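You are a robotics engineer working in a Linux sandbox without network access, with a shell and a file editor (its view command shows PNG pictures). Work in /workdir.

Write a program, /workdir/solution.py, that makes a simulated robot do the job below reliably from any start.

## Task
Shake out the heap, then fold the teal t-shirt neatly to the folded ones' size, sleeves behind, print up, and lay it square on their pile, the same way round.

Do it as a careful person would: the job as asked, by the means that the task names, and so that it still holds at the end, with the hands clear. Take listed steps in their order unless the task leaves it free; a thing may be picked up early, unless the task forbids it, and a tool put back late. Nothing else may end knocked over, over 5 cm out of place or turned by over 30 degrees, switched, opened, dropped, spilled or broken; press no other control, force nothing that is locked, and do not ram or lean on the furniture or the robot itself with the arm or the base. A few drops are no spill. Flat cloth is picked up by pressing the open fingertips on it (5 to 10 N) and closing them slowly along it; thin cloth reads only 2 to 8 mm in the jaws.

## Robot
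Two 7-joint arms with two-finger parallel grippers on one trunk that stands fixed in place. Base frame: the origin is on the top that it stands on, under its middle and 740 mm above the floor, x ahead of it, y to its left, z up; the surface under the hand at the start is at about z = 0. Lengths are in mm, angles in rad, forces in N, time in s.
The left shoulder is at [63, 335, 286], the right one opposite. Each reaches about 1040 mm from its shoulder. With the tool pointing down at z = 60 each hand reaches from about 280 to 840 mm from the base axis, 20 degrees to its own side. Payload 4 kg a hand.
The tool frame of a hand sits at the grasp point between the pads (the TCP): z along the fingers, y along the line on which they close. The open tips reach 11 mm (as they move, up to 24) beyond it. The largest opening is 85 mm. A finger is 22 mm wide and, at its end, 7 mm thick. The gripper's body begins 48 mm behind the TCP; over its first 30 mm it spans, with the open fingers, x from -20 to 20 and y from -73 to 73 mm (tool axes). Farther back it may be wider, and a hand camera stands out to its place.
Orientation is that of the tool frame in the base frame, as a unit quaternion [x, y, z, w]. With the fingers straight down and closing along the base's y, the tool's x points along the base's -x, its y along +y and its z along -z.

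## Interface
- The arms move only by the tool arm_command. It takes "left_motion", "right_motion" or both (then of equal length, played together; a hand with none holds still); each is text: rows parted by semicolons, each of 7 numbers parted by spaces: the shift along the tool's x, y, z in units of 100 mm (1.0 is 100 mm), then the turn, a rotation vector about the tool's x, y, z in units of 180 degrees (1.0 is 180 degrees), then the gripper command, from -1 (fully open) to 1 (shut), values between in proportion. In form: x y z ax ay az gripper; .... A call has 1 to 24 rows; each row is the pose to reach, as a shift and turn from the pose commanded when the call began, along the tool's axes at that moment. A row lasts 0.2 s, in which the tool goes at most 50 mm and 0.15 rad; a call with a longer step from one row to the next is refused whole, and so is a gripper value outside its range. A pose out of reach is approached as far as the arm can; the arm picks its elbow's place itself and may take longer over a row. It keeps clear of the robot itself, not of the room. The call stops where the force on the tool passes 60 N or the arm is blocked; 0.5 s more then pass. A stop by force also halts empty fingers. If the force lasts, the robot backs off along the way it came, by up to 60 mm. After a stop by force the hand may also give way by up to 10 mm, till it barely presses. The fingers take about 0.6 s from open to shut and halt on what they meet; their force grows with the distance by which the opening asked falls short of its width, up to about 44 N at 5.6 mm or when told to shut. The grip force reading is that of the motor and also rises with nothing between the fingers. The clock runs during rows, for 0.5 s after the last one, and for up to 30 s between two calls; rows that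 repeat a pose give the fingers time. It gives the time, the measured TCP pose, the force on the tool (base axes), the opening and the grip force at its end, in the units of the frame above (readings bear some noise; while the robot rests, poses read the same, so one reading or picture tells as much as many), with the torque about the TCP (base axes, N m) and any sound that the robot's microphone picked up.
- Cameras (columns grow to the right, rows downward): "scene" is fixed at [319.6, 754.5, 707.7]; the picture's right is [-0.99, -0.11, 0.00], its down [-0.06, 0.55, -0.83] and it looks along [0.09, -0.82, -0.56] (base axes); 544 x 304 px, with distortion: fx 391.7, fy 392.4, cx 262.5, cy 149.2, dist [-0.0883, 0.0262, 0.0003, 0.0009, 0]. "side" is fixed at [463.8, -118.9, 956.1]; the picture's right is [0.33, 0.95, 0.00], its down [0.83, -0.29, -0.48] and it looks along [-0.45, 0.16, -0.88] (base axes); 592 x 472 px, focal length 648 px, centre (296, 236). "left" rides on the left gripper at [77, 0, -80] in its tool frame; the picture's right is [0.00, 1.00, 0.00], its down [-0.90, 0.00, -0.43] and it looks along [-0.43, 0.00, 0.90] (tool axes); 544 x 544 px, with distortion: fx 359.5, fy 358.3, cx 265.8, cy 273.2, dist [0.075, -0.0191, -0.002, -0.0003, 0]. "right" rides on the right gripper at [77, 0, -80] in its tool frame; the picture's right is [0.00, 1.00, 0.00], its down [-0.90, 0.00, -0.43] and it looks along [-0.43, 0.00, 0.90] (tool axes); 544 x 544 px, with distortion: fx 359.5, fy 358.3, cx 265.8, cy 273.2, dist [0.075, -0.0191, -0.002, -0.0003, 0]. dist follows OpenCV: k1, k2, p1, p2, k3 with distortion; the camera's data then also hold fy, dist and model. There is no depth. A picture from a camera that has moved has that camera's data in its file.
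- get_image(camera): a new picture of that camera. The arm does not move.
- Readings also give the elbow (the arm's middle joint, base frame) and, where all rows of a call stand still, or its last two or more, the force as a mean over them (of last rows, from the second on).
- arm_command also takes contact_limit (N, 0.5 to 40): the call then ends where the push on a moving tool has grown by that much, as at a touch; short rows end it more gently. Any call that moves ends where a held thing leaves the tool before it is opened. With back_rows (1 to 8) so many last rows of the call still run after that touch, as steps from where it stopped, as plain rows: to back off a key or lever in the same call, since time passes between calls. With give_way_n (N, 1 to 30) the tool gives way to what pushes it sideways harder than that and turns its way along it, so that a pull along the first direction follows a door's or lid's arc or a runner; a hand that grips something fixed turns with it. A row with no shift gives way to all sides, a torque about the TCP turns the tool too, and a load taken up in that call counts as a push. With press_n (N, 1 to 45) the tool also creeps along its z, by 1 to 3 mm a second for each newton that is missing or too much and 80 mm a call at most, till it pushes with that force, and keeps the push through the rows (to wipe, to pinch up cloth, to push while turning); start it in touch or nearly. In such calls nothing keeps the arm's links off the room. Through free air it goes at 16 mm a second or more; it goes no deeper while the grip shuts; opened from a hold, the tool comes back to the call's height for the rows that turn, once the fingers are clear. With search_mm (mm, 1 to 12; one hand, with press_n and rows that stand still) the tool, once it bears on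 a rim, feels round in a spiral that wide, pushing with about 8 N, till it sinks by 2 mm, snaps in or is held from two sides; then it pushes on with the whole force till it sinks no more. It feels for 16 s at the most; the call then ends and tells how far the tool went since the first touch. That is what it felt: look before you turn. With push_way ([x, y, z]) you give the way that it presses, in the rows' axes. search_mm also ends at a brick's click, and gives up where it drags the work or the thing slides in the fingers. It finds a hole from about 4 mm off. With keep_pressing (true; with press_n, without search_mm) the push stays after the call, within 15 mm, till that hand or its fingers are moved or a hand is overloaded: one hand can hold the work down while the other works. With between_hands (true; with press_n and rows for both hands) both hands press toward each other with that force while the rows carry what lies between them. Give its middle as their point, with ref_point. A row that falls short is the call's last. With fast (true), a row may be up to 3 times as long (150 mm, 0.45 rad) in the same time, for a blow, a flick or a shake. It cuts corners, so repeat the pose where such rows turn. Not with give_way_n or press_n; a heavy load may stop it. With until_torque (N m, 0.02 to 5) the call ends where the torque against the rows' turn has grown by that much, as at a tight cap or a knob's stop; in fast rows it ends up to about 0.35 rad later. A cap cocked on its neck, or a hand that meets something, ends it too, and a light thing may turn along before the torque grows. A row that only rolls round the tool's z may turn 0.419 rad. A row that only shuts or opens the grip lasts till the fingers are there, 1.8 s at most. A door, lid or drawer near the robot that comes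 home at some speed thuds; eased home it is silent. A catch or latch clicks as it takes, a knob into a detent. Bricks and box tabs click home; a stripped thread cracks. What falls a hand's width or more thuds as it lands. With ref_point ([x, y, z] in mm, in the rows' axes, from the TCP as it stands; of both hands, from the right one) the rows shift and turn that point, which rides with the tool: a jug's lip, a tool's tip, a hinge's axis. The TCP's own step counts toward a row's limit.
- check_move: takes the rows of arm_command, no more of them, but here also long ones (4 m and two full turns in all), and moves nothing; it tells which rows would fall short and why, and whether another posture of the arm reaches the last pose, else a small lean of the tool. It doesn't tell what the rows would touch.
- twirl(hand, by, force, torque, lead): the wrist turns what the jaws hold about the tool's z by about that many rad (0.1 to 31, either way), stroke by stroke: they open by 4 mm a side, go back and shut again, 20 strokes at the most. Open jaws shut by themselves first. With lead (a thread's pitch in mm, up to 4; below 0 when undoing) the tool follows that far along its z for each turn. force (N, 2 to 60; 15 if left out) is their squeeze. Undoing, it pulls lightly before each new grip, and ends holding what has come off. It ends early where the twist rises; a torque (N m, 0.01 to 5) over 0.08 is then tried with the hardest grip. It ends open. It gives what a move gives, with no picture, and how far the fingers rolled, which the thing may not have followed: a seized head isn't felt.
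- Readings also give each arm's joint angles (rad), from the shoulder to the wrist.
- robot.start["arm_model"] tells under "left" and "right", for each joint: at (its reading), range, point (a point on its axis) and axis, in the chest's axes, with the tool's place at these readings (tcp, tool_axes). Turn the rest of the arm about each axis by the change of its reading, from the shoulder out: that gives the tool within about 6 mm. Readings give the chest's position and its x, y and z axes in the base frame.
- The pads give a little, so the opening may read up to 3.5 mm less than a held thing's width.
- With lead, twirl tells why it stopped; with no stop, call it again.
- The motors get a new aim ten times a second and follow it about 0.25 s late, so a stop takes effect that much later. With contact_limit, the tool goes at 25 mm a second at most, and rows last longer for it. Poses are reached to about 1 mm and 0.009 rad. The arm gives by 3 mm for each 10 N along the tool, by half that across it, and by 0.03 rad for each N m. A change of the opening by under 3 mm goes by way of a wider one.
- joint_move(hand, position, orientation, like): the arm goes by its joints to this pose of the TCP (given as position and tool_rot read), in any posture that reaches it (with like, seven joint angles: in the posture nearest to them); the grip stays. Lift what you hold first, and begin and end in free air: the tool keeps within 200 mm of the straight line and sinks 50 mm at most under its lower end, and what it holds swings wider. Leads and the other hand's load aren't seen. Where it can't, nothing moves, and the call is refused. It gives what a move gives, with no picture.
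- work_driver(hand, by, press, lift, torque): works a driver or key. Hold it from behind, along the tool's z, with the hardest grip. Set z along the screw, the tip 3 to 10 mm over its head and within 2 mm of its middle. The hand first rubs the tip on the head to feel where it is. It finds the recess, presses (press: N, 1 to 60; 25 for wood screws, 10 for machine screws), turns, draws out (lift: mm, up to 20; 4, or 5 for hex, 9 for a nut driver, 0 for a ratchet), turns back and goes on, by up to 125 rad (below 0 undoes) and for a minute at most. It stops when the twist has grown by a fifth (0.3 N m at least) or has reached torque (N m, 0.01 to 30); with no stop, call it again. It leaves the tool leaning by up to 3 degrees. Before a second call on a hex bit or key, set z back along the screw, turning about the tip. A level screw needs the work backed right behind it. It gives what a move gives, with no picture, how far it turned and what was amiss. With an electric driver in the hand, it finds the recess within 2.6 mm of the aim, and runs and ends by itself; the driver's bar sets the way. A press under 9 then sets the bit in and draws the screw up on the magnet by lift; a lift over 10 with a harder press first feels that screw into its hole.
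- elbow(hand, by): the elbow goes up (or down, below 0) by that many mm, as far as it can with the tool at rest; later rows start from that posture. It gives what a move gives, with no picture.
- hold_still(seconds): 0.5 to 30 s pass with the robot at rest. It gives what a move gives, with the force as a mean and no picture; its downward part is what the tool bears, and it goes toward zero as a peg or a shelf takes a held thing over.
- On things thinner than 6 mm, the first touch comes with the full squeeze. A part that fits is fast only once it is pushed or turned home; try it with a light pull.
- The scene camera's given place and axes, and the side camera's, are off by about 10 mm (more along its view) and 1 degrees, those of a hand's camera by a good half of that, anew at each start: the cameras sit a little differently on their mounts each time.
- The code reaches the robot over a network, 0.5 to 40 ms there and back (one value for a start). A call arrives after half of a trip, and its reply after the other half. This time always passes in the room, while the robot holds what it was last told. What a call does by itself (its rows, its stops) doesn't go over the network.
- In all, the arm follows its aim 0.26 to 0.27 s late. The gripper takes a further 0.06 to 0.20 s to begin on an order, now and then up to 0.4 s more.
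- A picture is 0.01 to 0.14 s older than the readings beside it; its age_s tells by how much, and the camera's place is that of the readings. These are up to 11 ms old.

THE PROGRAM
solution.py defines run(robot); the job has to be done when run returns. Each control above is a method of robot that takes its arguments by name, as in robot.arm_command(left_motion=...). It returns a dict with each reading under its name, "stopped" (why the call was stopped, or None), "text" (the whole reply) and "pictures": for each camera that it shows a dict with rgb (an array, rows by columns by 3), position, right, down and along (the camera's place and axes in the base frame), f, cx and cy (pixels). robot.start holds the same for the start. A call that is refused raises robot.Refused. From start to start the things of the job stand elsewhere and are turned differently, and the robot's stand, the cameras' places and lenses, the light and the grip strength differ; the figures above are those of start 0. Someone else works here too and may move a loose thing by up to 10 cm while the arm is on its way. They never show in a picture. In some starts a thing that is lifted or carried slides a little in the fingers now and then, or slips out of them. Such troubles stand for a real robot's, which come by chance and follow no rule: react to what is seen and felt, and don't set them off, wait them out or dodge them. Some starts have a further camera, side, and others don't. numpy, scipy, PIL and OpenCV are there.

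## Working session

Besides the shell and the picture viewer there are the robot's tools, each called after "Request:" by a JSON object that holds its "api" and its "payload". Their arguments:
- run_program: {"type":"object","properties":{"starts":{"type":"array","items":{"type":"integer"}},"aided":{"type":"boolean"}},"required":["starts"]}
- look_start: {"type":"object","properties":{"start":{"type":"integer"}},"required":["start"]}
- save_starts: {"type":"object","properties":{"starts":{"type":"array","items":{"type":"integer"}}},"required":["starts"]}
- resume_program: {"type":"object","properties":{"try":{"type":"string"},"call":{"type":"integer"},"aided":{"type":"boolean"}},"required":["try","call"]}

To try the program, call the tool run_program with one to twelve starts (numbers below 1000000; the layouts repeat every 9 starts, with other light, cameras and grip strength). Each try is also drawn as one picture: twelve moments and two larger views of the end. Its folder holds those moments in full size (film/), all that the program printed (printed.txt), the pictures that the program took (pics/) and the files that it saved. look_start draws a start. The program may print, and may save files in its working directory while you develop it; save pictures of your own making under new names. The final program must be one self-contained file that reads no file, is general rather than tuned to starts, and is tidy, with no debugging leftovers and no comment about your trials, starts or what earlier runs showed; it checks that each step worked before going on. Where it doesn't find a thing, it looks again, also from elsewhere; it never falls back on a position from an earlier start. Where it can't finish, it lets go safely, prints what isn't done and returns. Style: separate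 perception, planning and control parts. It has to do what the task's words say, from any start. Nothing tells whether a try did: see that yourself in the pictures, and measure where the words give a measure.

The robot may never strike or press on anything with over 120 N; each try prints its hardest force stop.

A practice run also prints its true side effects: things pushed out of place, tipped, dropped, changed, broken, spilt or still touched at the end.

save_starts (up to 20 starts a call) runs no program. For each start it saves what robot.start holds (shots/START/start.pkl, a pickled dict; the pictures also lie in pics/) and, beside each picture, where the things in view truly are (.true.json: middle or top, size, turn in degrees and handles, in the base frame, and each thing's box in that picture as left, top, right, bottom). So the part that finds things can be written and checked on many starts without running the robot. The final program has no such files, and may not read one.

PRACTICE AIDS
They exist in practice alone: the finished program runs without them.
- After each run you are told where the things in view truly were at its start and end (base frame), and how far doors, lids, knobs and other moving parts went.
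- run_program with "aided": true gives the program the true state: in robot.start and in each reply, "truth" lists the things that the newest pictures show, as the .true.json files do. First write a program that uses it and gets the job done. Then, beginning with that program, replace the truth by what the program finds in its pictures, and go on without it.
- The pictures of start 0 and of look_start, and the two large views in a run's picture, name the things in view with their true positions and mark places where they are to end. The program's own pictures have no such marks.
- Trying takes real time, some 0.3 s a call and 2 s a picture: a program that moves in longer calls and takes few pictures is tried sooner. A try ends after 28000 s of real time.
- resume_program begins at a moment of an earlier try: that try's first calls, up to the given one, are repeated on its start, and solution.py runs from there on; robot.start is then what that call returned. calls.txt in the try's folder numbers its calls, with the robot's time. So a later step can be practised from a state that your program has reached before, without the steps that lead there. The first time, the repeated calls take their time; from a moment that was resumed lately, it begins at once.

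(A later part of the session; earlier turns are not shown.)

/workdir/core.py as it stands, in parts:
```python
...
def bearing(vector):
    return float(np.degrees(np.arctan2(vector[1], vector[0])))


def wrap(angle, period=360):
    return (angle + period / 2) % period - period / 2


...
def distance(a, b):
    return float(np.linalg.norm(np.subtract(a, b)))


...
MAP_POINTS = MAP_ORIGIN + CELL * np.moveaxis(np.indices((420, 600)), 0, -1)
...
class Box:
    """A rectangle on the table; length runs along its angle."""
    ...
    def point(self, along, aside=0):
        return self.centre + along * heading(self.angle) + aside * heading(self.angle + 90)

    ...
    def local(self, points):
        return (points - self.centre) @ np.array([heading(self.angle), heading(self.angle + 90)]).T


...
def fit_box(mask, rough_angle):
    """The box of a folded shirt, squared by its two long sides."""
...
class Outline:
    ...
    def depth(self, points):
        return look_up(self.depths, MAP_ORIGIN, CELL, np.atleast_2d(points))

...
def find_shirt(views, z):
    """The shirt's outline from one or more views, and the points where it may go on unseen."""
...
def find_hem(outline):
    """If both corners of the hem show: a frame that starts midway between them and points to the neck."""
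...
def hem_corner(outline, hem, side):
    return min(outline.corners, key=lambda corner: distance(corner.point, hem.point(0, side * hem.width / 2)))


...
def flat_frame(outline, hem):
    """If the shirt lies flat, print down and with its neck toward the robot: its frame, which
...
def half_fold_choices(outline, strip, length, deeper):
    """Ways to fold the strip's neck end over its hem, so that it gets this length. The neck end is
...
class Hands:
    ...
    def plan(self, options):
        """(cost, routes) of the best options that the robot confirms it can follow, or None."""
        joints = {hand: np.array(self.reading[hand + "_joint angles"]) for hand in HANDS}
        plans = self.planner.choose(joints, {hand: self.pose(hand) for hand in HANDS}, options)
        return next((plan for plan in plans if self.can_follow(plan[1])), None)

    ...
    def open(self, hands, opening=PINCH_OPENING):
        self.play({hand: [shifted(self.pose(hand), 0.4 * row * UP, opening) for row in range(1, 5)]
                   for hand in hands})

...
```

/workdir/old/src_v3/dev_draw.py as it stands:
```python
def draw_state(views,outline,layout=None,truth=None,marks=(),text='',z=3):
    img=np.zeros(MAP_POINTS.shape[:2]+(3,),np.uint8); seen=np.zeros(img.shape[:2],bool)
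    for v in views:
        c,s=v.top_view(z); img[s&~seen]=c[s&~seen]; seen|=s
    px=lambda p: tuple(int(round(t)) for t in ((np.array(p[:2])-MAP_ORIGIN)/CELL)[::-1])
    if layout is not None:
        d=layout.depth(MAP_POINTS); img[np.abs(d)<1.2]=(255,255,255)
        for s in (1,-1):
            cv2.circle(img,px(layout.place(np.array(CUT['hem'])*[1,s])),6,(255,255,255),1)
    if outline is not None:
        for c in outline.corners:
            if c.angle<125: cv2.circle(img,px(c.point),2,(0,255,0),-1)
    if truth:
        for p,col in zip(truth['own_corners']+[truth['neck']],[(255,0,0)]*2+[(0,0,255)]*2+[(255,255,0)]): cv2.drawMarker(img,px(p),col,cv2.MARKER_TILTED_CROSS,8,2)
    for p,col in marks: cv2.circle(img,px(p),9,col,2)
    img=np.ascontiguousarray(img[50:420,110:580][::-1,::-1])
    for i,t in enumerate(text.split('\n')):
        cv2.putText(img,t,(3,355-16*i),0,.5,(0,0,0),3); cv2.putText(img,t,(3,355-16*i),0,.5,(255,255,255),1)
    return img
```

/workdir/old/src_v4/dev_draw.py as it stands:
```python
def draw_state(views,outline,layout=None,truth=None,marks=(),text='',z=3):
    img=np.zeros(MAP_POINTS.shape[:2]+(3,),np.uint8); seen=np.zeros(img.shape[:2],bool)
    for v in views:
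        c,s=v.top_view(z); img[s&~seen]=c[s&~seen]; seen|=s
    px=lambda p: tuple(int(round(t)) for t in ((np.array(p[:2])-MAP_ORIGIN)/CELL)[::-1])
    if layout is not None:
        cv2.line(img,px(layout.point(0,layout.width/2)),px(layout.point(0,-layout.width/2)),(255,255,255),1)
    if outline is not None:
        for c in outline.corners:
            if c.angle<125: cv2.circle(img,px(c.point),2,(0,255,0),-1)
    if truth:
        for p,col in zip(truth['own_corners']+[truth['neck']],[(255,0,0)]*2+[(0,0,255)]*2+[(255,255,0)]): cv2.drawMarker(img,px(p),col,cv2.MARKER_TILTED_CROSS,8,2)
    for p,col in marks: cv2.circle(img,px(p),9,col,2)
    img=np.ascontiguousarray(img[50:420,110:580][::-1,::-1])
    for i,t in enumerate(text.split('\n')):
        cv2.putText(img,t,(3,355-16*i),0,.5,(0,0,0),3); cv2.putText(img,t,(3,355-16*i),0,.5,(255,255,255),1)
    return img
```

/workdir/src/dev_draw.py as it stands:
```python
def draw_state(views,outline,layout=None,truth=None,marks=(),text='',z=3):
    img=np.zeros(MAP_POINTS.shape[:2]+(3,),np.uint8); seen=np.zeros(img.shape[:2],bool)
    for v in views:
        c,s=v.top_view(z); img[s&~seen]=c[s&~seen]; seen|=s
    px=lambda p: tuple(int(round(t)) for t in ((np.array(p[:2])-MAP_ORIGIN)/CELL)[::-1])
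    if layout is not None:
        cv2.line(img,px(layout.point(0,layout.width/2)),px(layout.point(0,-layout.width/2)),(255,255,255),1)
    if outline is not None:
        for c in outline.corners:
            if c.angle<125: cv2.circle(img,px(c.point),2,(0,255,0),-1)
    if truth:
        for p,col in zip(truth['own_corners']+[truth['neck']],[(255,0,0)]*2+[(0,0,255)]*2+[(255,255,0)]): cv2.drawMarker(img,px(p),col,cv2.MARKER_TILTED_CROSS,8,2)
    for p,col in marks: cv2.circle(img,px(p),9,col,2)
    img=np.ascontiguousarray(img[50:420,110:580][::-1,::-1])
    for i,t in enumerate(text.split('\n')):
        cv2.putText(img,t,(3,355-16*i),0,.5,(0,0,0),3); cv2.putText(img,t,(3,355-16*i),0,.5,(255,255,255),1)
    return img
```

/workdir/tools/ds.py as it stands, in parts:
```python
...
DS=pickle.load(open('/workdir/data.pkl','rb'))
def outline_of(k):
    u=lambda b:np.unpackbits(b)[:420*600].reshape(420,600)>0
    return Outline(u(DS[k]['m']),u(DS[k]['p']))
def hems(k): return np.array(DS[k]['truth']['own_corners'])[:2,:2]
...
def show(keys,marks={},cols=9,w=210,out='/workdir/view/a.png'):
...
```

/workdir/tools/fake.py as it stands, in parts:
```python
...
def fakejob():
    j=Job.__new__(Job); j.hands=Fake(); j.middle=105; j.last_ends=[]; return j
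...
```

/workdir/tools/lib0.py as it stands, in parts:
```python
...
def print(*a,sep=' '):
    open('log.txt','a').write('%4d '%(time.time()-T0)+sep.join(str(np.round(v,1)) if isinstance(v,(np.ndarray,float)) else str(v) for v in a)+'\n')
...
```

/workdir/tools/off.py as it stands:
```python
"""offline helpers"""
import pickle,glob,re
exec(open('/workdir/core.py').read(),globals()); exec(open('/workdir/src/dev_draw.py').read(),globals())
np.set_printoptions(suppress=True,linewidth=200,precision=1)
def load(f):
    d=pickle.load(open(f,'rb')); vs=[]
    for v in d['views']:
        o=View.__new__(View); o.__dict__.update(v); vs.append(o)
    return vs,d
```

View /workdir/view/b.png

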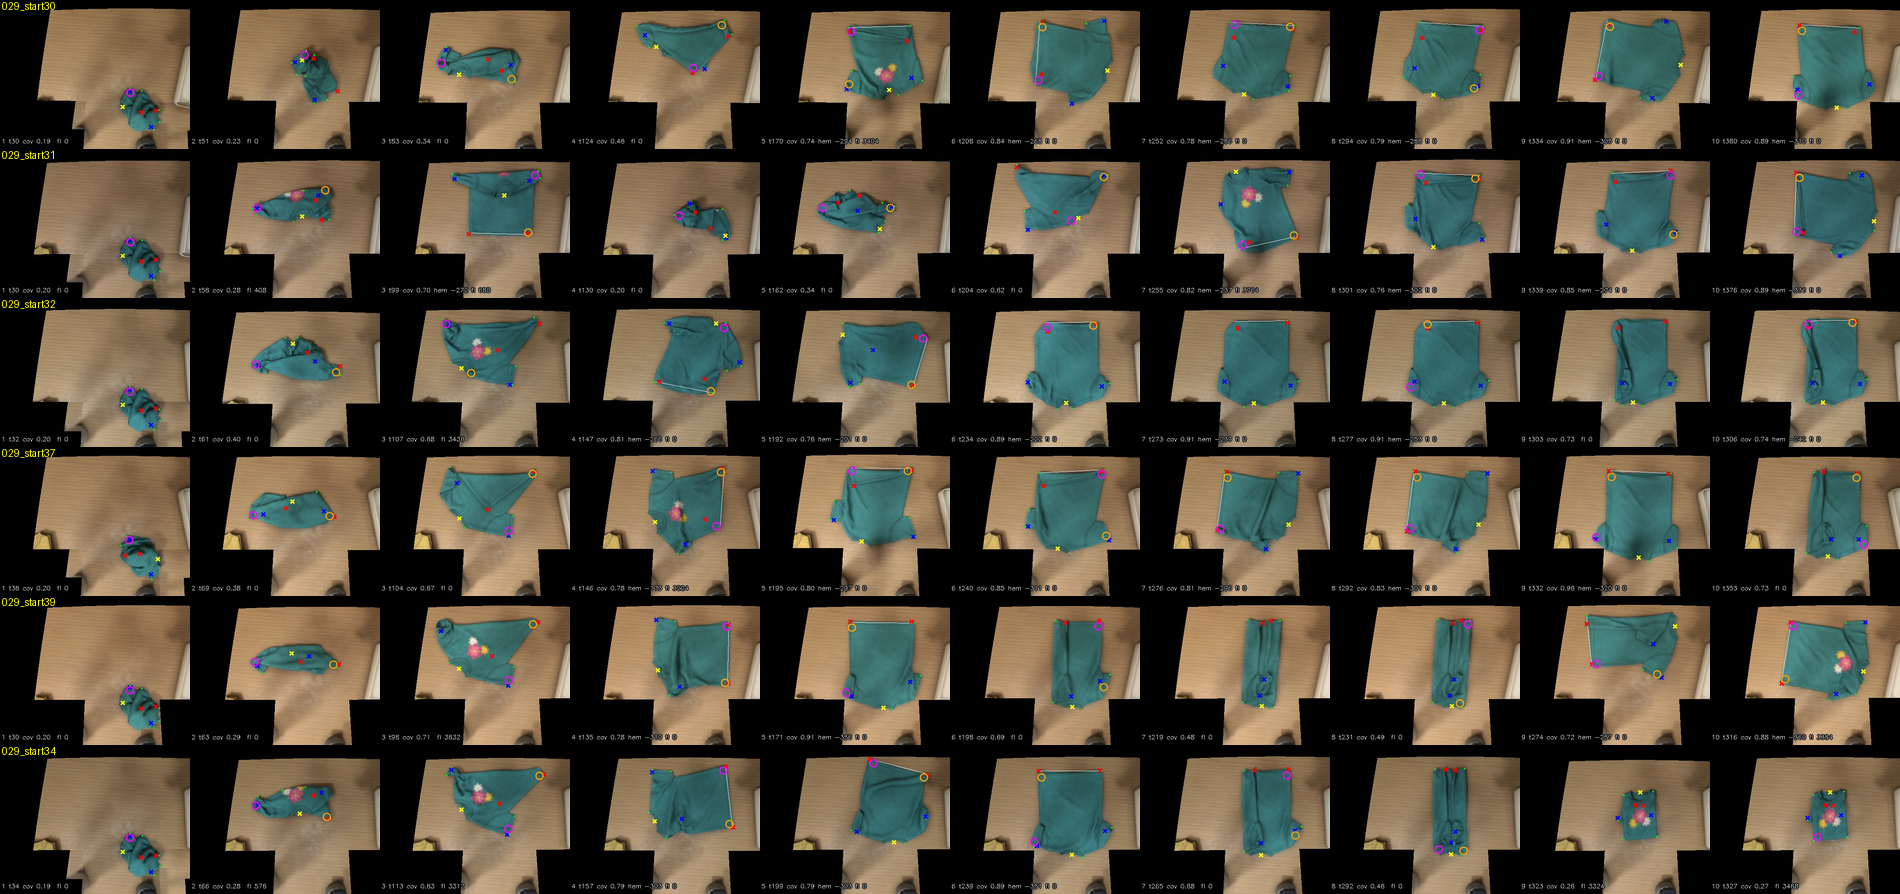

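View /workdir/view/a.png

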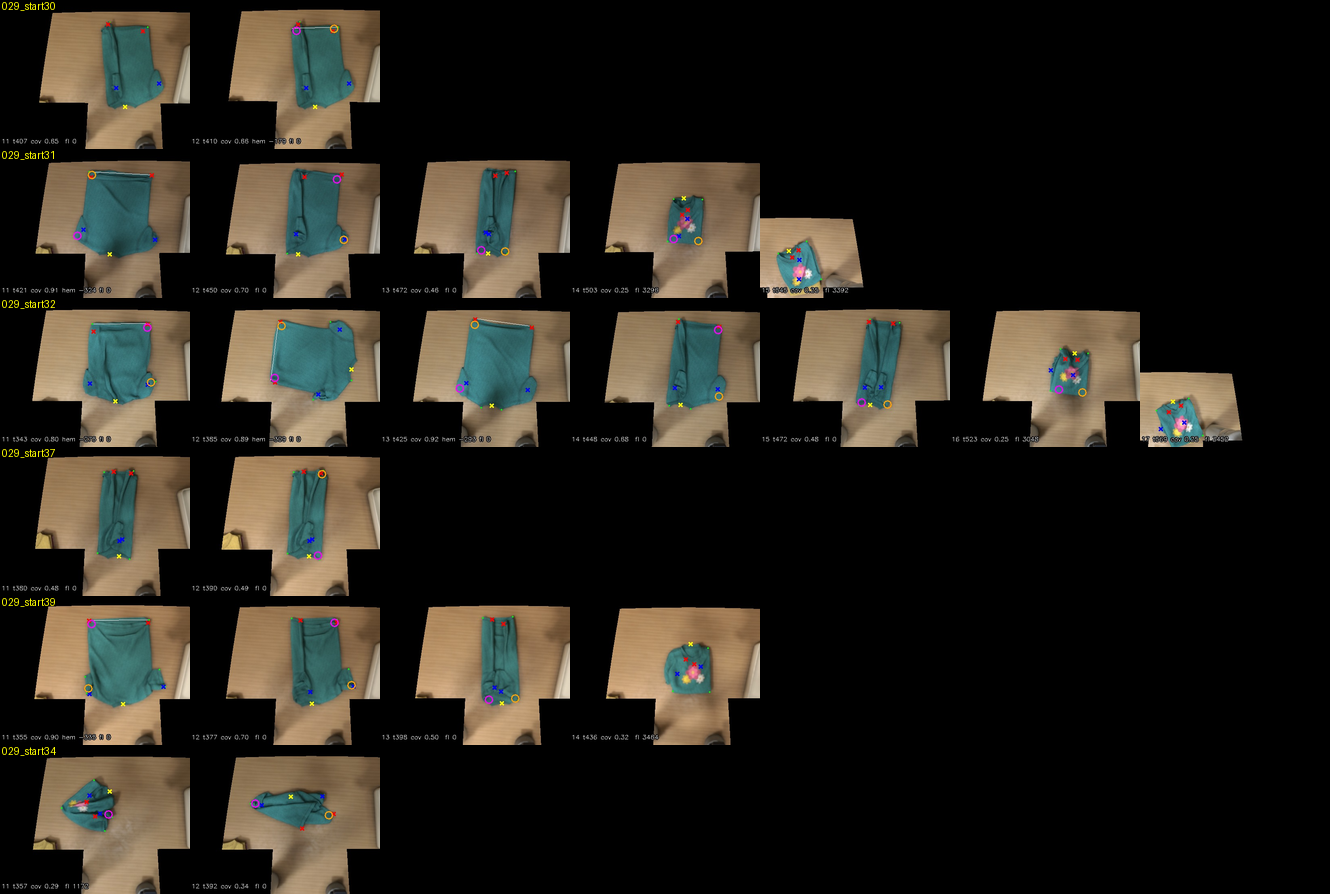

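```bash
cd /workdir && cat tools/data.py | head -40; cat tools/ds.py; for v in 1 3; do grep -n "def lay_options" -A20 old/src_v$v/d_plan.py; grep -n "lay_options" -B2 -A3 old/src_v$v/f_task.py; done
```

```text
"""builds /workdir/data.pkl: masks + truth of all shake-out looks"""
exec(open('/workdir/tools/off.py').read(),globals())
import os
old=pickle.load(open('/workdir/data.pkl','rb')) if os.path.exists('/workdir/data.pkl') else {}
for f in sorted(glob.glob('/workdir/runs/0*/s[0-9][0-9].pkl')):
    key=f.split('runs/')[1][:-4]
    if key in old or key[:3] in ('010','012','013','014','015','016','017','018','019','020','021','022','023','024','025','026'): continue
    vs,d=load(f)
    if d.get('z',3)!=3 or not d.get('truth'): continue
    keep={}
    O=Outline.__init__
    def spy(s,m,p): keep['m']=np.packbits(m); keep['p']=np.packbits(p); O(s,m,p)
    Outline.__init__=spy
    o,_=find_shirt(vs,3); Outline.__init__=O
    if o is None: continue
    old[key]=dict(keep,truth=d['truth'],last_ends=d.get('last_ends',[]))
pickle.dump(old,open('/workdir/data.pkl','wb')); print(len(old))
exec(open('/workdir/tools/off.py').read(),globals())
DS=pickle.load(open('/workdir/data.pkl','rb'))
def outline_of(k):
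    u=lambda b:np.unpackbits(b)[:420*600].reshape(420,600)>0
    return Outline(u(DS[k]['m']),u(DS[k]['p']))
def hems(k): return np.array(DS[k]['truth']['own_corners'])[:2,:2]
def hem_error(k,pts):
    h=hems(k); return min(max(distance(pts[0],h[0]),distance(pts[1],h[1])),max(distance(pts[0],h[1]),distance(pts[1],h[0])))
def show(keys,marks={},cols=9,w=210,out='/workdir/view/a.png'):
    ims=[]
    for k in keys:
        vs,d=load('/workdir/runs/'+k+'.pkl'); m,t=marks.get(k,([],''))
        im=draw_state(vs,outline_of(k),None,d['truth'],m,'')[10:320,40:430]
        im=cv2.resize(im,(w,w*310//390),interpolation=cv2.INTER_AREA)
        cv2.putText(im,k.replace('_start',':').replace('/s','#')+' '+t,(2,im.shape[0]-4),0,.38,(255,255,255),1); ims.append(im)
    ims+=[ims[0]*0]*(-len(ims)%cols)
    cv2.imwrite(out,np.vstack([np.hstack(ims[i:i+cols]) for i in range(0,len(ims),cols)])[...,::-1])
66:def lay_options(held, first_x):
67-    """The hanging shirt touches down near the robot and is drawn out away from it."""
68-    options = {}
69-    for hand, start in held.items():
70-        y, yaw = start[1], start[3]
71-        options[hand] = [(0.3 * (abs(inward) - back), [
72-            pose((first_x, y), HANG_Z - 20, yaw, (0, inward)),
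73-            pose((0.45 * first_x + 0.55 * LAY_END_X, y), 190, yaw),
74-            tips_at((LAY_END_X - 60, y), 30, yaw, (back, 0)),
75-            tips_at((LAY_END_X, y), 8, yaw, (back, 0))])
76-            for inward, back in itertools.product((0, 12, -12), (0, -10, -20))]
77-    return options
78-
79-
80-def toss_options(grip):
81-    """The left hand alone takes a grip and raises the shirt clear of the table."""
82-    def carries(at):
83-        yield 0, [shifted(at, 130 * UP, 0), pose((400, 110), 400, -180, (-20, 0)), pose((430, 110), 570, -180, (-45, 0))]
84-    return {"left": pick_and_carry(grip, carries)}
85-
86-
81-        sideways = hold_middle(self.middle, spread) + spread / 2 - held["left"][1]
82-        held = {hand: shifted(start, (0, sideways, 0)) for hand, start in held.items()}
83:        lay = next(filter(None, (self.best_plan([lay_options(held, x)]) for x in range(160, 400, 40))), None)
84-        if lay is None:
85-            raise Trouble("no clear way to lay the shirt down")
86-        self.hands.carry(lay, 40)
75:def lay_options(held, first_x):
76-    """The hanging shirt touches down near the robot and is drawn out away from it. In the last
77-    three waypoints the opened fingers brush the edge that they held flat."""
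78-    spread = held["left"][1] - held["right"][1]
79-    options = {}
80-    for hand, side in SIDES.items():
81-        y, yaw = hold_middle(spread) + side * spread / 2, held[hand][3]
82-        options[hand] = [(0.3 * (abs(inward) - back), [
83-            pose((first_x, y), HANG_Z + 5, yaw, (0, inward)),
84-            pose((first_x + 15, y), HANG_Z - 45, yaw, (0, inward)),
85-            pose((0.5 * (first_x + LAY_END_X), y), 215, yaw),
86-            tips_at((LAY_END_X - 50, y), 30, yaw, (back, 0)),
87-            tips_at((LAY_END_X, y), 9, yaw, (back, 0)),
88-            *(tips_at((LAY_END_X + ahead, y), z - 0.45 * back, yaw, (back, 0), BRUSH_OPENING)
89-              for ahead, z in ((-4, 3), (30, 3), (55, 13)))])
90-            for inward, back in itertools.product((0, 12, -12), (0, -10, -20))]
91-    return options
92-
93-
94-def toss_options(grip):
95-    """The left hand alone takes a grip and raises the shirt clear of the table."""
127-        self.hands.shake(HANDS, 25 * UP)
128-        held = {hand: self.hands.pose(hand) for hand in HANDS}
129:        lay = self.first_plan(([lay_options(held, first_x)] for first_x in range(160, 400, 30)), "the table")
130-        self.hands.carry(legs(lay, 0, 1), 35)
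131-        self.hands.carry(legs(lay, 1, -3), 40)
132-        self.last_ends = [self.hands.position(hand)[:2] for hand in HANDS]
```

```bash
cd /workdir && python3 tools/data.py && cat > /tmp/s1.py <<'EOF'
exec(open('/workdir/tools/ds.py').read())
keys=[];marks={}
for k in DS:
    h=hems(k); d=h[1]-h[0]
    o=outline_of(k)
    if o.cover>0.68 and abs(d[0])>2*abs(d[1]) and h[:,0].max()>540:
        near=h[h[:,0].argmin()]; hem=find_hem(o)
        dep=o.depth(near)[0]; dc=min(distance(c.point,near) for c in o.corners)
        ang=[hem_corner(o,hem,s).angle for s in (1,-1)] if hem else None
        print(k,'cov %.2f'%o.cover,'near x %.0f far x %.0f'%(near[0],h[:,0].max()),'corner err %.0f'%dc,'true w %.0f'%distance(*h),hem and 'w %.0f'%hem.width,ang and np.round(ang))
        keys.append(k); marks[k]=([],'e%.0f'%dc)
show([k for k in keys if k[:3]=='029'],marks,cols=7,w=260)
EOF
python3 /tmp/s1.py
```

```text
311
011_start0/s05 cov 0.88 near x 320 far x 598 corner err 10 true w 284 w 308 [123.  89.]
011_start12/s05 cov 0.85 near x 350 far x 601 corner err 12 true w 253 w 278 [90. 97.]
011_start13/s04 cov 0.79 near x 413 far x 582 corner err 9 true w 181 w 254 [104.  97.]
027_start18/s08 cov 0.91 near x 336 far x 624 corner err 4 true w 291 w 294 [98. 90.]
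027_start19/s04 cov 0.76 near x 380 far x 624 corner err 1 true w 250 w 352 [ 67. 121.]
027_start19/s05 cov 0.85 near x 384 far x 614 corner err 6 true w 235 w 245 [132. 103.]
027_start20/s04 cov 0.71 near x 395 far x 643 corner err 92 true w 261 None None
027_start20/s06 cov 0.82 near x 342 far x 613 corner err 8 true w 278 w 275 [111. 101.]
027_start21/s04 cov 0.76 near x 301 far x 592 corner err 8 true w 291 w 310 [99. 96.]
027_start21/s14 cov 0.71 near x 375 far x 595 corner err 32 true w 226 w 296 [ 86. 102.]
027_start22/s05 cov 0.81 near x 419 far x 644 corner err 26 true w 226 w 240 [ 68. 137.]
027_start22/s10 cov 0.83 near x 322 far x 620 corner err 2 true w 305 w 310 [95. 85.]
027_start22/s12 cov 0.90 near x 344 far x 605 corner err 4 true w 263 w 284 [97. 98.]
027_start22/s13 cov 0.88 near x 353 far x 602 corner err 10 true w 251 w 276 [108. 112.]
027_start23/s08 cov 0.79 near x 372 far x 650 corner err 7 true w 285 w 289 [95. 78.]
027_start23/s12 cov 0.79 near x 319 far x 613 corner err 3 true w 295 w 308 [103.  88.]
027_start24/s04 cov 0.76 near x 311 far x 592 corner err 8 true w 282 w 298 [100.  95.]
027_start24/s06 cov 0.80 near x 343 far x 604 corner err 22 true w 261 w 290 [106.  92.]
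027_start24/s07 cov 0.82 near x 321 far x 604 corner err 10 true w 285 w 300 [101. 101.]
027_start25/s04 cov 0.88 near x 314 far x 621 corner err 1 true w 314 w 309 [111. 107.]
027_start25/s06 cov 0.89 near x 375 far x 607 corner err 14 true w 242 w 273 [129. 110.]
027_start25/s07 cov 0.78 near x 346 far x 595 corner err 30 true w 250 w 287 [113.  92.]
027_start25/s08 cov 0.86 near x 319 far x 602 corner err 5 true w 283 w 294 [106. 140.]
027_start25/s09 cov 0.85 near x 390 far x 618 corner err 58 true w 229 w 259 [111. 139.]
027_start26/s04 cov 0.72 near x 436 far x 638 corner err 5 true w 205 None None
027_start26/s05 cov 0.73 near x 373 far x 616 corner err 4 true w 252 w 323 [ 86. 144.]
027_start26/s11 cov 0.76 near x 435 far x 606 corner err 54 true w 172 None None
027_start26/s13 cov 0.88 near x 352 far x 608 corner err 4 true w 272 w 281 [ 90. 116.]
027_start26/s14 cov 0.88 near x 355 far x 609 corner err 5 true w 272 w 274 [ 97. 133.]
027_start27/s04 cov 0.75 near x 314 far x 595 corner err 14 true w 281 w 311 [99. 98.]
027_start28/s06 cov 0.83 near x 338 far x 627 corner err 7 true w 290 w 301 [88. 96.]
027_start28/s11 cov 0.72 near x 350 far x 631 corner err 1 true w 285 w 282 [103. 103.]
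027_start29/s04 cov 0.81 near x 363 far x 617 corner err 7 true w 261 w 264 [102.  60.]
029_start30/s06 cov 0.84 near x 370 far x 629 corner err 56 true w 259 w 313 [114. 138.]
029_start30/s09 cov 0.91 near x 342 far x 616 corner err 4 true w 282 w 299 [128. 103.]
029_start31/s10 cov 0.89 near x 322 far x 620 corner err 49 true w 300 w 311 [ 86. 107.]
029_start32/s05 cov 0.76 near x 305 far x 544 corner err 9 true w 239 w 252 [ 99. 132.]
029_start32/s12 cov 0.89 near x 319 far x 620 corner err 24 true w 302 w 300 [ 97. 127.]
029_start33/s04 cov 0.84 near x 329 far x 618 corner err 5 true w 292 w 298 [98. 92.]
029_start34/s04 cov 0.79 near x 330 far x 632 corner err 4 true w 304 w 306 [104.  94.]
029_start35/s05 cov 0.85 near x 327 far x 604 corner err 15 true w 278 w 304 [ 92. 100.]
029_start36/s04 cov 0.76 near x 313 far x 592 corner err 11 true w 279 w 310 [106. 103.]
029_start37/s04 cov 0.78 near x 381 far x 631 corner err 84 true w 263 w 300 [129.  77.]
029_start37/s07 cov 0.81 near x 323 far x 615 corner err 8 true w 296 w 300 [100. 104.]
029_start37/s08 cov 0.83 near x 321 far x 618 corner err 5 true w 300 w 301 [108. 109.]
029_start38/s05 cov 0.86 near x 331 far x 614 corner err 2 true w 289 w 300 [101. 103.]
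029_start38/s06 cov 0.86 near x 336 far x 618 corner err 3 true w 287 w 296 [103.  98.]
029_start39/s04 cov 0.78 near x 305 far x 595 corner err 13 true w 290 w 312 [ 99. 100.]
029_start39/s09 cov 0.72 near x 401 far x 600 corner err 10 true w 201 w 251 [ 79. 100.]
029_start39/s10 cov 0.88 near x 304 far x 609 corner err 1 true w 308 w 309 [97. 98.]
029_start40/s04 cov 0.84 near x 326 far x 623 corner err 2 true w 302 w 302 [100.  97.]
```

View /workdir/view/a.png

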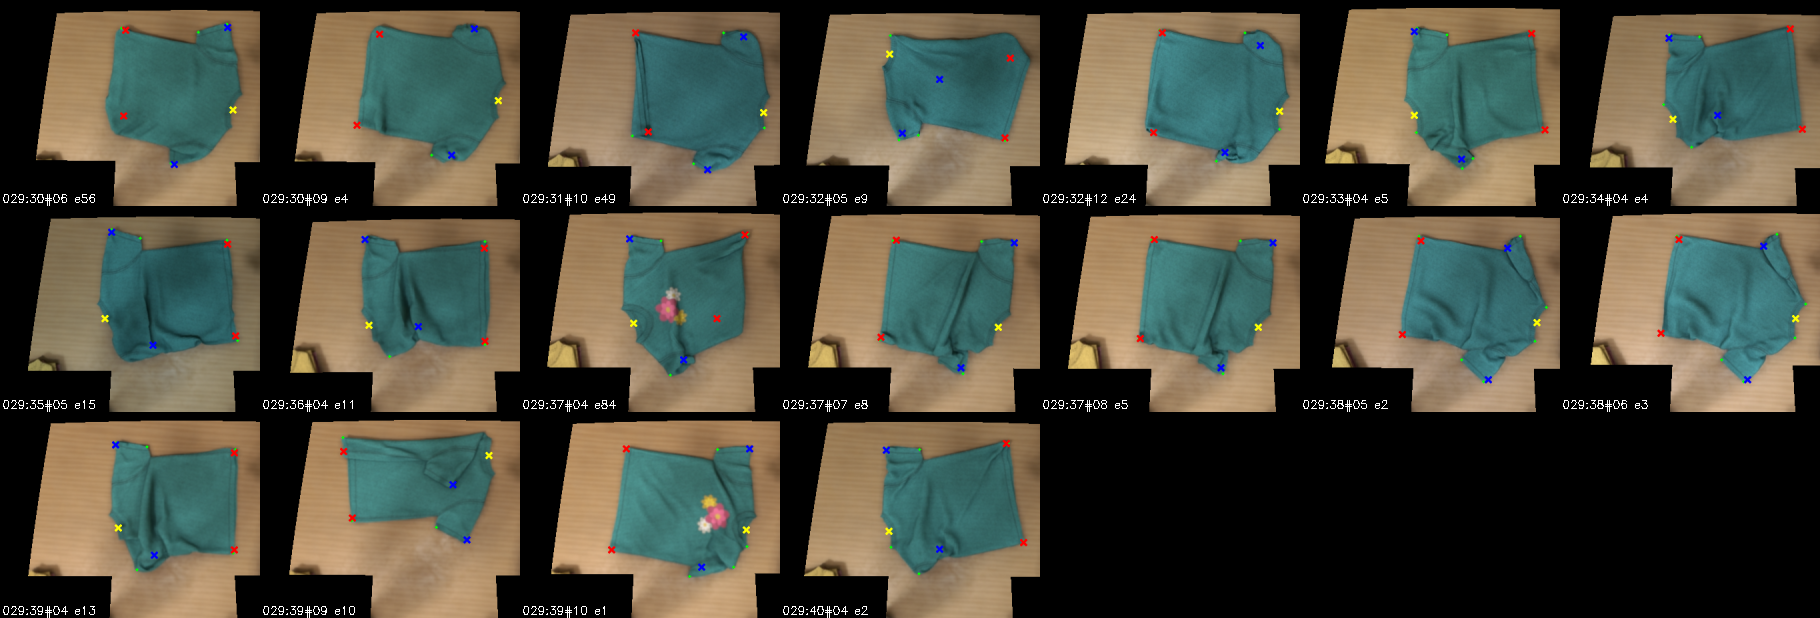

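```bash
cd /workdir && cat > /tmp/s2.py <<'EOF'
exec(open('/workdir/tools/ds.py').read())
keys=[];marks={}
for k in DS:
    if k[:3] not in ('027','029'): continue
    o=outline_of(k); hem=find_hem(o)
    if hem and abs(wrap(hem.angle-180))<25 and o.cover>0.7 and o.flower is None:
        h=hems(k); cs=[hem_corner(o,hem,s) for s in (1,-1)]
        angle = bearing(o.centre - hem.centre)
        body = fit_box(o.mask & (hem.local(MAP_POINTS)[..., 0] < 235), angle)
        frame = Box(body.point(-body.length / 2), angle, 0, body.width)
        ideal=[frame.point(0,s*frame.width/2) for s in (1,-1)]
        gap=[-o.depth(p)[0] for p in ideal]
        err=[min(distance(p,q) for q in h) for p in ideal]
        L=frame.local(o.points)[:,0].max()
        fl=bool(flat_frame(o,hem))
        print(k,'flat' if fl else '    ','cov %.2f'%o.cover,'hem w %.0f body w %.0f len %.0f'%(hem.width,body.width,L),'ang',np.round([c.angle for c in cs]),'gap',np.round(gap),'true err',np.round(err),'skew %.0f'%wrap(hem.angle-angle))
        keys.append(k); marks[k]=([],'F' if fl else '')
show([k for k in keys if k[:3]=='029'],marks,cols=7,w=260)
EOF
python3 /tmp/s2.py
```

```text
027_start18/s09 flat cov 0.93 hem w 313 body w 317 len 436 ang [95. 95.] gap [ 5. -2.] true err [15.  3.] skew -1
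027_start19/s07 flat cov 0.93 hem w 311 body w 312 len 433 ang [ 99. 100.] gap [6. 4.] true err [ 9. 12.] skew -0
027_start20/s07 flat cov 0.92 hem w 308 body w 315 len 432 ang [ 94. 103.] gap [-0.  7.] true err [8. 7.] skew 2
027_start21/s05 flat cov 0.94 hem w 322 body w 316 len 439 ang [ 99. 100.] gap [13.  3.] true err [22.  6.] skew -2
027_start21/s15      cov 0.77 hem w 295 body w 310 len 404 ang [103.  88.] gap [13. -2.] true err [52. 44.] skew -3
027_start22/s11 flat cov 0.85 hem w 298 body w 311 len 427 ang [94. 88.] gap [25. 11.] true err [28. 12.] skew -6
027_start23/s14 flat cov 0.94 hem w 286 body w 311 len 439 ang [136. 119.] gap [24.  8.] true err [36. 20.] skew -2
027_start24/s08 flat cov 0.93 hem w 310 body w 318 len 437 ang [110.  98.] gap [ 9. -0.] true err [17.  7.] skew -1
027_start24/s09      cov 0.78 hem w 253 body w 270 len 436 ang [109.  99.] gap [12.  3.] true err [20. 54.] skew -2
027_start24/s10      cov 0.87 hem w 255 body w 288 len 429 ang [103.  96.] gap [20. 11.] true err [35. 70.] skew 1
027_start24/s11 flat cov 0.85 hem w 273 body w 292 len 428 ang [113. 100.] gap [15.  4.] true err [39. 47.] skew -1
027_start25/s05 flat cov 0.86 hem w 288 body w 307 len 430 ang [ 98. 102.] gap [13.  9.] true err [52. 20.] skew -3
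027_start27/s05 flat cov 0.88 hem w 314 body w 318 len 436 ang [112.  95.] gap [15. -1.] true err [26. 18.] skew -2
027_start28/s07 flat cov 0.93 hem w 307 body w 312 len 437 ang [73. 95.] gap [2. 7.] true err [8. 6.] skew -0
027_start28/s12 flat cov 0.94 hem w 306 body w 312 len 444 ang [120. 100.] gap [9. 5.] true err [11.  9.] skew -0
027_start29/s05 flat cov 0.96 hem w 307 body w 321 len 435 ang [90. 99.] gap [4. 5.] true err [10. 12.] skew 1
029_start30/s07      cov 0.78 hem w 313 body w 313 len 408 ang [ 96. 115.] gap [19. 50.] true err [ 35. 129.] skew 9
029_start30/s08      cov 0.79 hem w 316 body w 315 len 399 ang [ 97. 114.] gap [ 2. 41.] true err [ 26. 124.] skew 7
029_start30/s10 flat cov 0.89 hem w 302 body w 314 len 428 ang [115.  92.] gap [28.  8.] true err [59. 12.] skew -6
029_start31/s08      cov 0.76 hem w 312 body w 305 len 394 ang [ 70. 106.] gap [ 5. 18.] true err [25. 80.] skew 4
029_start31/s09      cov 0.85 hem w 297 body w 312 len 418 ang [ 98. 118.] gap [ 6. 33.] true err [17. 80.] skew 8
029_start31/s11 flat cov 0.91 hem w 310 body w 316 len 425 ang [ 93. 111.] gap [ 0. 12.] true err [ 2. 44.] skew 2
029_start32/s06      cov 0.89 hem w 258 body w 313 len 433 ang [ 86. 140.] gap [ 3. 41.] true err [17. 84.] skew 6
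029_start32/s07 flat cov 0.91 hem w 263 body w 315 len 437 ang [ 95. 148.] gap [ 6. 40.] true err [16. 79.] skew 7
029_start32/s08 flat cov 0.91 hem w 272 body w 316 len 435 ang [ 98. 145.] gap [ 6. 38.] true err [16. 78.] skew 6
029_start32/s10      cov 0.74 hem w 253 body w 255 len 440 ang [ 94. 141.] gap [13. 19.] true err [24. 56.] skew -0
029_start32/s11      cov 0.80 hem w 284 body w 304 len 409 ang [107. 119.] gap [ 7. 20.] true err [18. 57.] skew 3
029_start32/s13 flat cov 0.92 hem w 292 body w 317 len 434 ang [115. 107.] gap [8. 9.] true err [16. 21.] skew -1
029_start33/s05 flat cov 0.89 hem w 303 body w 310 len 428 ang [119.  96.] gap [14. -2.] true err [12.  5.] skew -2
029_start34/s05      cov 0.79 hem w 305 body w 307 len 403 ang [81. 90.] gap [22. 16.] true err [29. 23.] skew -4
029_start34/s06 flat cov 0.89 hem w 312 body w 316 len 430 ang [99. 95.] gap [2. 0.] true err [8. 5.] skew -1
029_start35/s06 flat cov 0.87 hem w 315 body w 313 len 429 ang [94. 98.] gap [2. 0.] true err [13.  8.] skew 0
029_start36/s05      cov 0.87 hem w 320 body w 318 len 431 ang [92. 91.] gap [ 3. -3.] true err [21. 15.] skew -2
029_start36/s06 flat cov 0.88 hem w 316 body w 321 len 432 ang [99. 87.] gap [ 5. -1.] true err [24. 15.] skew -2
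029_start37/s05      cov 0.80 hem w 314 body w 227 len 388 ang [ 86. 104.] gap [106.   5.] true err [115. 114.] skew 8
029_start37/s06      cov 0.85 hem w 320 body w 261 len 422 ang [ 90. 111.] gap [81. 27.] true err [ 97. 153.] skew 8
029_start37/s09 flat cov 0.96 hem w 304 body w 321 len 437 ang [104.  97.] gap [3. 6.] true err [17.  7.] skew -0
029_start38/s07 flat cov 0.88 hem w 286 body w 314 len 421 ang [101.  98.] gap [16.  3.] true err [39.  4.] skew -1
029_start39/s05 flat cov 0.91 hem w 325 body w 318 len 434 ang [ 94. 102.] gap [3. 0.] true err [9. 4.] skew -0
029_start39/s11 flat cov 0.90 hem w 297 body w 305 len 439 ang [115. 108.] gap [12.  8.] true err [30. 10.] skew -2
029_start40/s05 flat cov 0.93 hem w 309 body w 315 len 439 ang [90. 86.] gap [ 7. -2.] true err [9. 9.] skew -2
```

View /workdir/view/a.png

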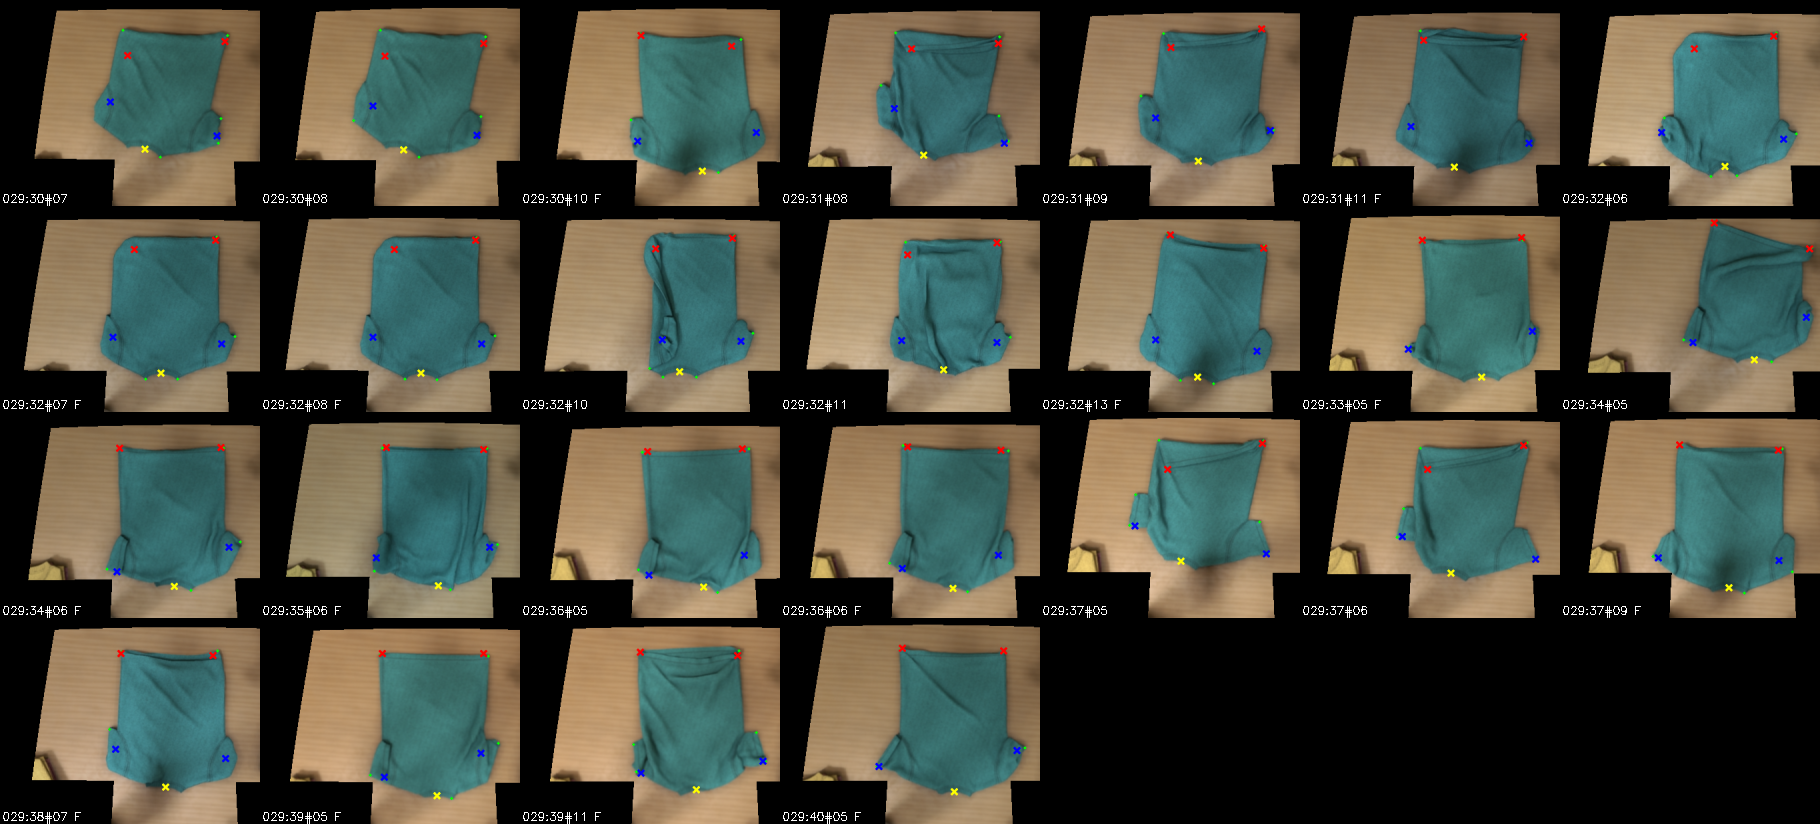

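```bash
cd /workdir; cat > /tmp/t6.py <<'EOF'
exec(open('/workdir/tools/off.py').read()); exec(open('/workdir/tools/fake.py').read())
j=fakejob()
S=[('029',r,n) for r,n in (('31',13),('32',15),('33',7),('34',8),('35',8),('36',8),('37',11),('38',9),('39',7),('39',13),('40',7))]+[('027',r,n) for r,n in (('18',11),('19',9),('20',9),('21',7),('24',13),('27',7),('28',9),('28',14),('29',7))]
for b,r,n in S:
    vs,d=load('/workdir/runs/%s_start%s/s%02d.pkl'%(b,r,n)); o,_=find_shirt(vs,7); strip=fit_box(o.mask,180); t=time.process_time()
    print(b,r,n,'strip',strip.centre,'%.0f %.0f %.0f'%(strip.angle,strip.length,strip.width),end=' ')
    for k,ch in enumerate(half_fold_choices(o,strip,216,0)):
        p=j.hands.plan(ch[0])
        if p: print('alt',k,'cost',round(p[0]),'t',round(time.process_time()-t,1),*[v[[1,-2],:6].round().astype(int).tolist() for v in p[1].values()],sep=' '); break
    else: print('none',[v[0][1][1][:2] for v in ch[0].values()])
EOF
python3 /tmp/t6.py; grep -h -A3 "box.* 4[0-4][0-9]\.[0-9] 1[5-9]" runs/029_start3[79]/log.txt | cut -c1-250
```

```text
029 31 13 strip [425.4 148.3] 175 423 167 none [array([236.3, 225.9]), array([230.1, 107.2])]
029 32 15 strip [411.4 131.5] 172 428 172 none [array([221.9, 222.4]), array([212.5,  98.6])]
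029 33 7 strip [415.8 102.4] 181 419 164 alt 0 cost 125 t 3.8 [[222, 154, 40, -269, 0, -10], [481, 161, 51, -269, 24, 0]] [[225, 32, 38, -269, 0, -26], [483, 39, 51, -269, 30, -15]]
029 34 8 strip [408. 126.] 180 423 166 none [array([219.2, 183.5]), array([213.1,  65.4])]
029 35 8 strip [409.6 122.5] 175 423 171 alt 0 cost 38 t 0.6 [[236, 194, 40, -95, -1, -10], [468, 179, 52, -95, 30, -2]] [[211, 69, 39, -275, -1, -18], [473, 50, 51, -275, 29, -17]]
029 36 8 strip [411.8 116.9] 172 426 174 alt 0 cost 33 t 0.6 [[252, 200, 40, -98, -1, -10], [461, 173, 52, -98, 30, -4]] [[202, 80, 40, -278, -1, -10], [473, 38, 51, -278, 28, -19]]
029 37 11 strip [405.9 140.6] 176 432 168 none [array([217.2, 213.3]), array([203.3,  93.7])]
029 38 9 strip [418.8 117.6] 182 420 164 alt 0 cost 45 t 0.6 [[233, 166, 40, -88, 0, -10], [471, 183, 51, -88, 30, 16]] [[238, 47, 39, -268, 1, -18], [472, 61, 51, -268, 24, 1]]
029 39 7 strip [404.3 119.3] 176 428 170 alt 0 cost 127 t 3.8 [[221, 189, 40, -274, -1, -10], [468, 182, 50, -274, 25, 13]] [[198, 62, 38, -274, -2, -26], [475, 53, 52, -274, 30, -2]]
029 39 13 strip [417.2 126.7] 182 428 175 alt 0 cost 71 t 1.9 [[223, 180, 40, -268, 0, -10], [467, 198, 51, -268, 29, 16]] [[230, 50, 39, -268, 1, -18], [469, 65, 52, -268, 30, 1]]
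029 40 7 strip [414.  119.3] 179 428 172 alt 0 cost 37 t 0.7 [[228, 181, 40, -91, 0, -10], [465, 180, 52, -91, 30, -1]] [[220, 57, 40, -271, 0, -10], [469, 56, 52, -271, 30, -1]]
027 18 11 strip [404.6 118.5] 181 428 172 alt 1 cost 87 t 6.1 [[202, 172, 40, -269, 0, -10], [503, 183, 51, -269, 24, 1]] [[220, 42, 38, -269, 1, -26], [491, 52, 50, -269, 24, -14]]
027 19 9 strip [409.6 114.5] 179 425 170 alt 0 cost 39 t 0.7 [[231, 176, 40, -91, 0, -10], [462, 174, 52, -91, 30, -1]] [[219, 51, 39, -271, 0, -18], [468, 46, 51, -271, 30, -16]]
027 20 9 strip [413.6  95.7] 185 430 167 alt 0 cost 32 t 0.7 [[213, 137, 40, -85, 0, 0], [465, 166, 51, -85, 28, 18]] [[231, 15, 40, -265, 1, -10], [470, 41, 52, -265, 30, 3]]
027 21 7 strip [408.6 118.7] 180 428 172 alt 0 cost 79 t 2.1 [[215, 175, 40, -270, 0, -10], [469, 187, 51, -270, 30, 15]] [[214, 48, 39, -270, 0, -18], [470, 57, 51, -270, 24, 0]]
027 24 13 strip [408.2 126.7] 180 418 171 alt 0 cost 85 t 2.4 [[224, 185, 40, -270, 0, -10], [474, 188, 51, -270, 24, 0]] [[217, 59, 39, -270, 0, -18], [480, 59, 50, -270, 24, -15]]
027 27 7 strip [408.9 124.1] 180 424 172 alt 0 cost 40 t 0.6 [[232, 181, 40, -90, 0, -10], [460, 186, 52, -90, 30, 0]] [[205, 57, 40, -270, 0, -10], [485, 62, 51, -270, 24, 0]]
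027 28 9 strip [398.4 130.7] 176 428 167 none [array([205.2, 204.6]), array([196.3,  86.3])]
027 28 14 strip [411.8 121.2] 177 435 171 alt 0 cost 38 t 0.7 [[227, 190, 40, -93, -1, -10], [459, 180, 52, -93, 30, -2]] [[215, 64, 39, -273, -1, -18], [456, 51, 51, -273, 29, -17]]
027 29 7 strip [425.5 105. ] 179 432 171 alt 0 cost 45 t 0.7 [[229, 164, 40, -91, 0, -10], [470, 166, 52, -91, 30, 0]] [[224, 41, 40, -271, 0, -10], [471, 43, 51, -271, 24, 0]]
2508   box [405.9, 140.6] 176.2 432.2 168.3
2508   neat True fill 0.98 stray 4 flower None off [124.3, -421.7] 164.8
2514 TROUBLE the shoulder edge is out of reach
2514   open ('l', [355, 119, 492, -180, -15, 0], 85.1) ('r', [440, -106, 280, -180, 0, 0], 30.2)
--
1395   box [404.3, 119.3] 176.0 427.9 170.4
1395   neat True fill 0.98 stray 2 flower None off [110.9, -485.8] 154.7
1404 TROUBLE the shoulder edge is out of reach
1404   open ('l', [357, 122, 494, -180, -15, 0], 85.1) ('r', [443, -106, 280, -180, 0, 0], 30.2)
--
2537   box [417.2, 126.7] -178.1 427.7 175.1
2537   neat True fill 0.99 stray 7 flower None off [125.6, -483.6] 160.6
2614  pinch 9s ('l', [222, 184, 27, -268, 0, -10], 1.8, 43.3) ('r', [230, 55, 29, -268, 1, -18], 3.1, 44.0)
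2655   open ('l', [477, 199, 48, -268, 30, 16], 1.8) ('r', [475, 64, 47, -268, 24, 1], 2.8)
```

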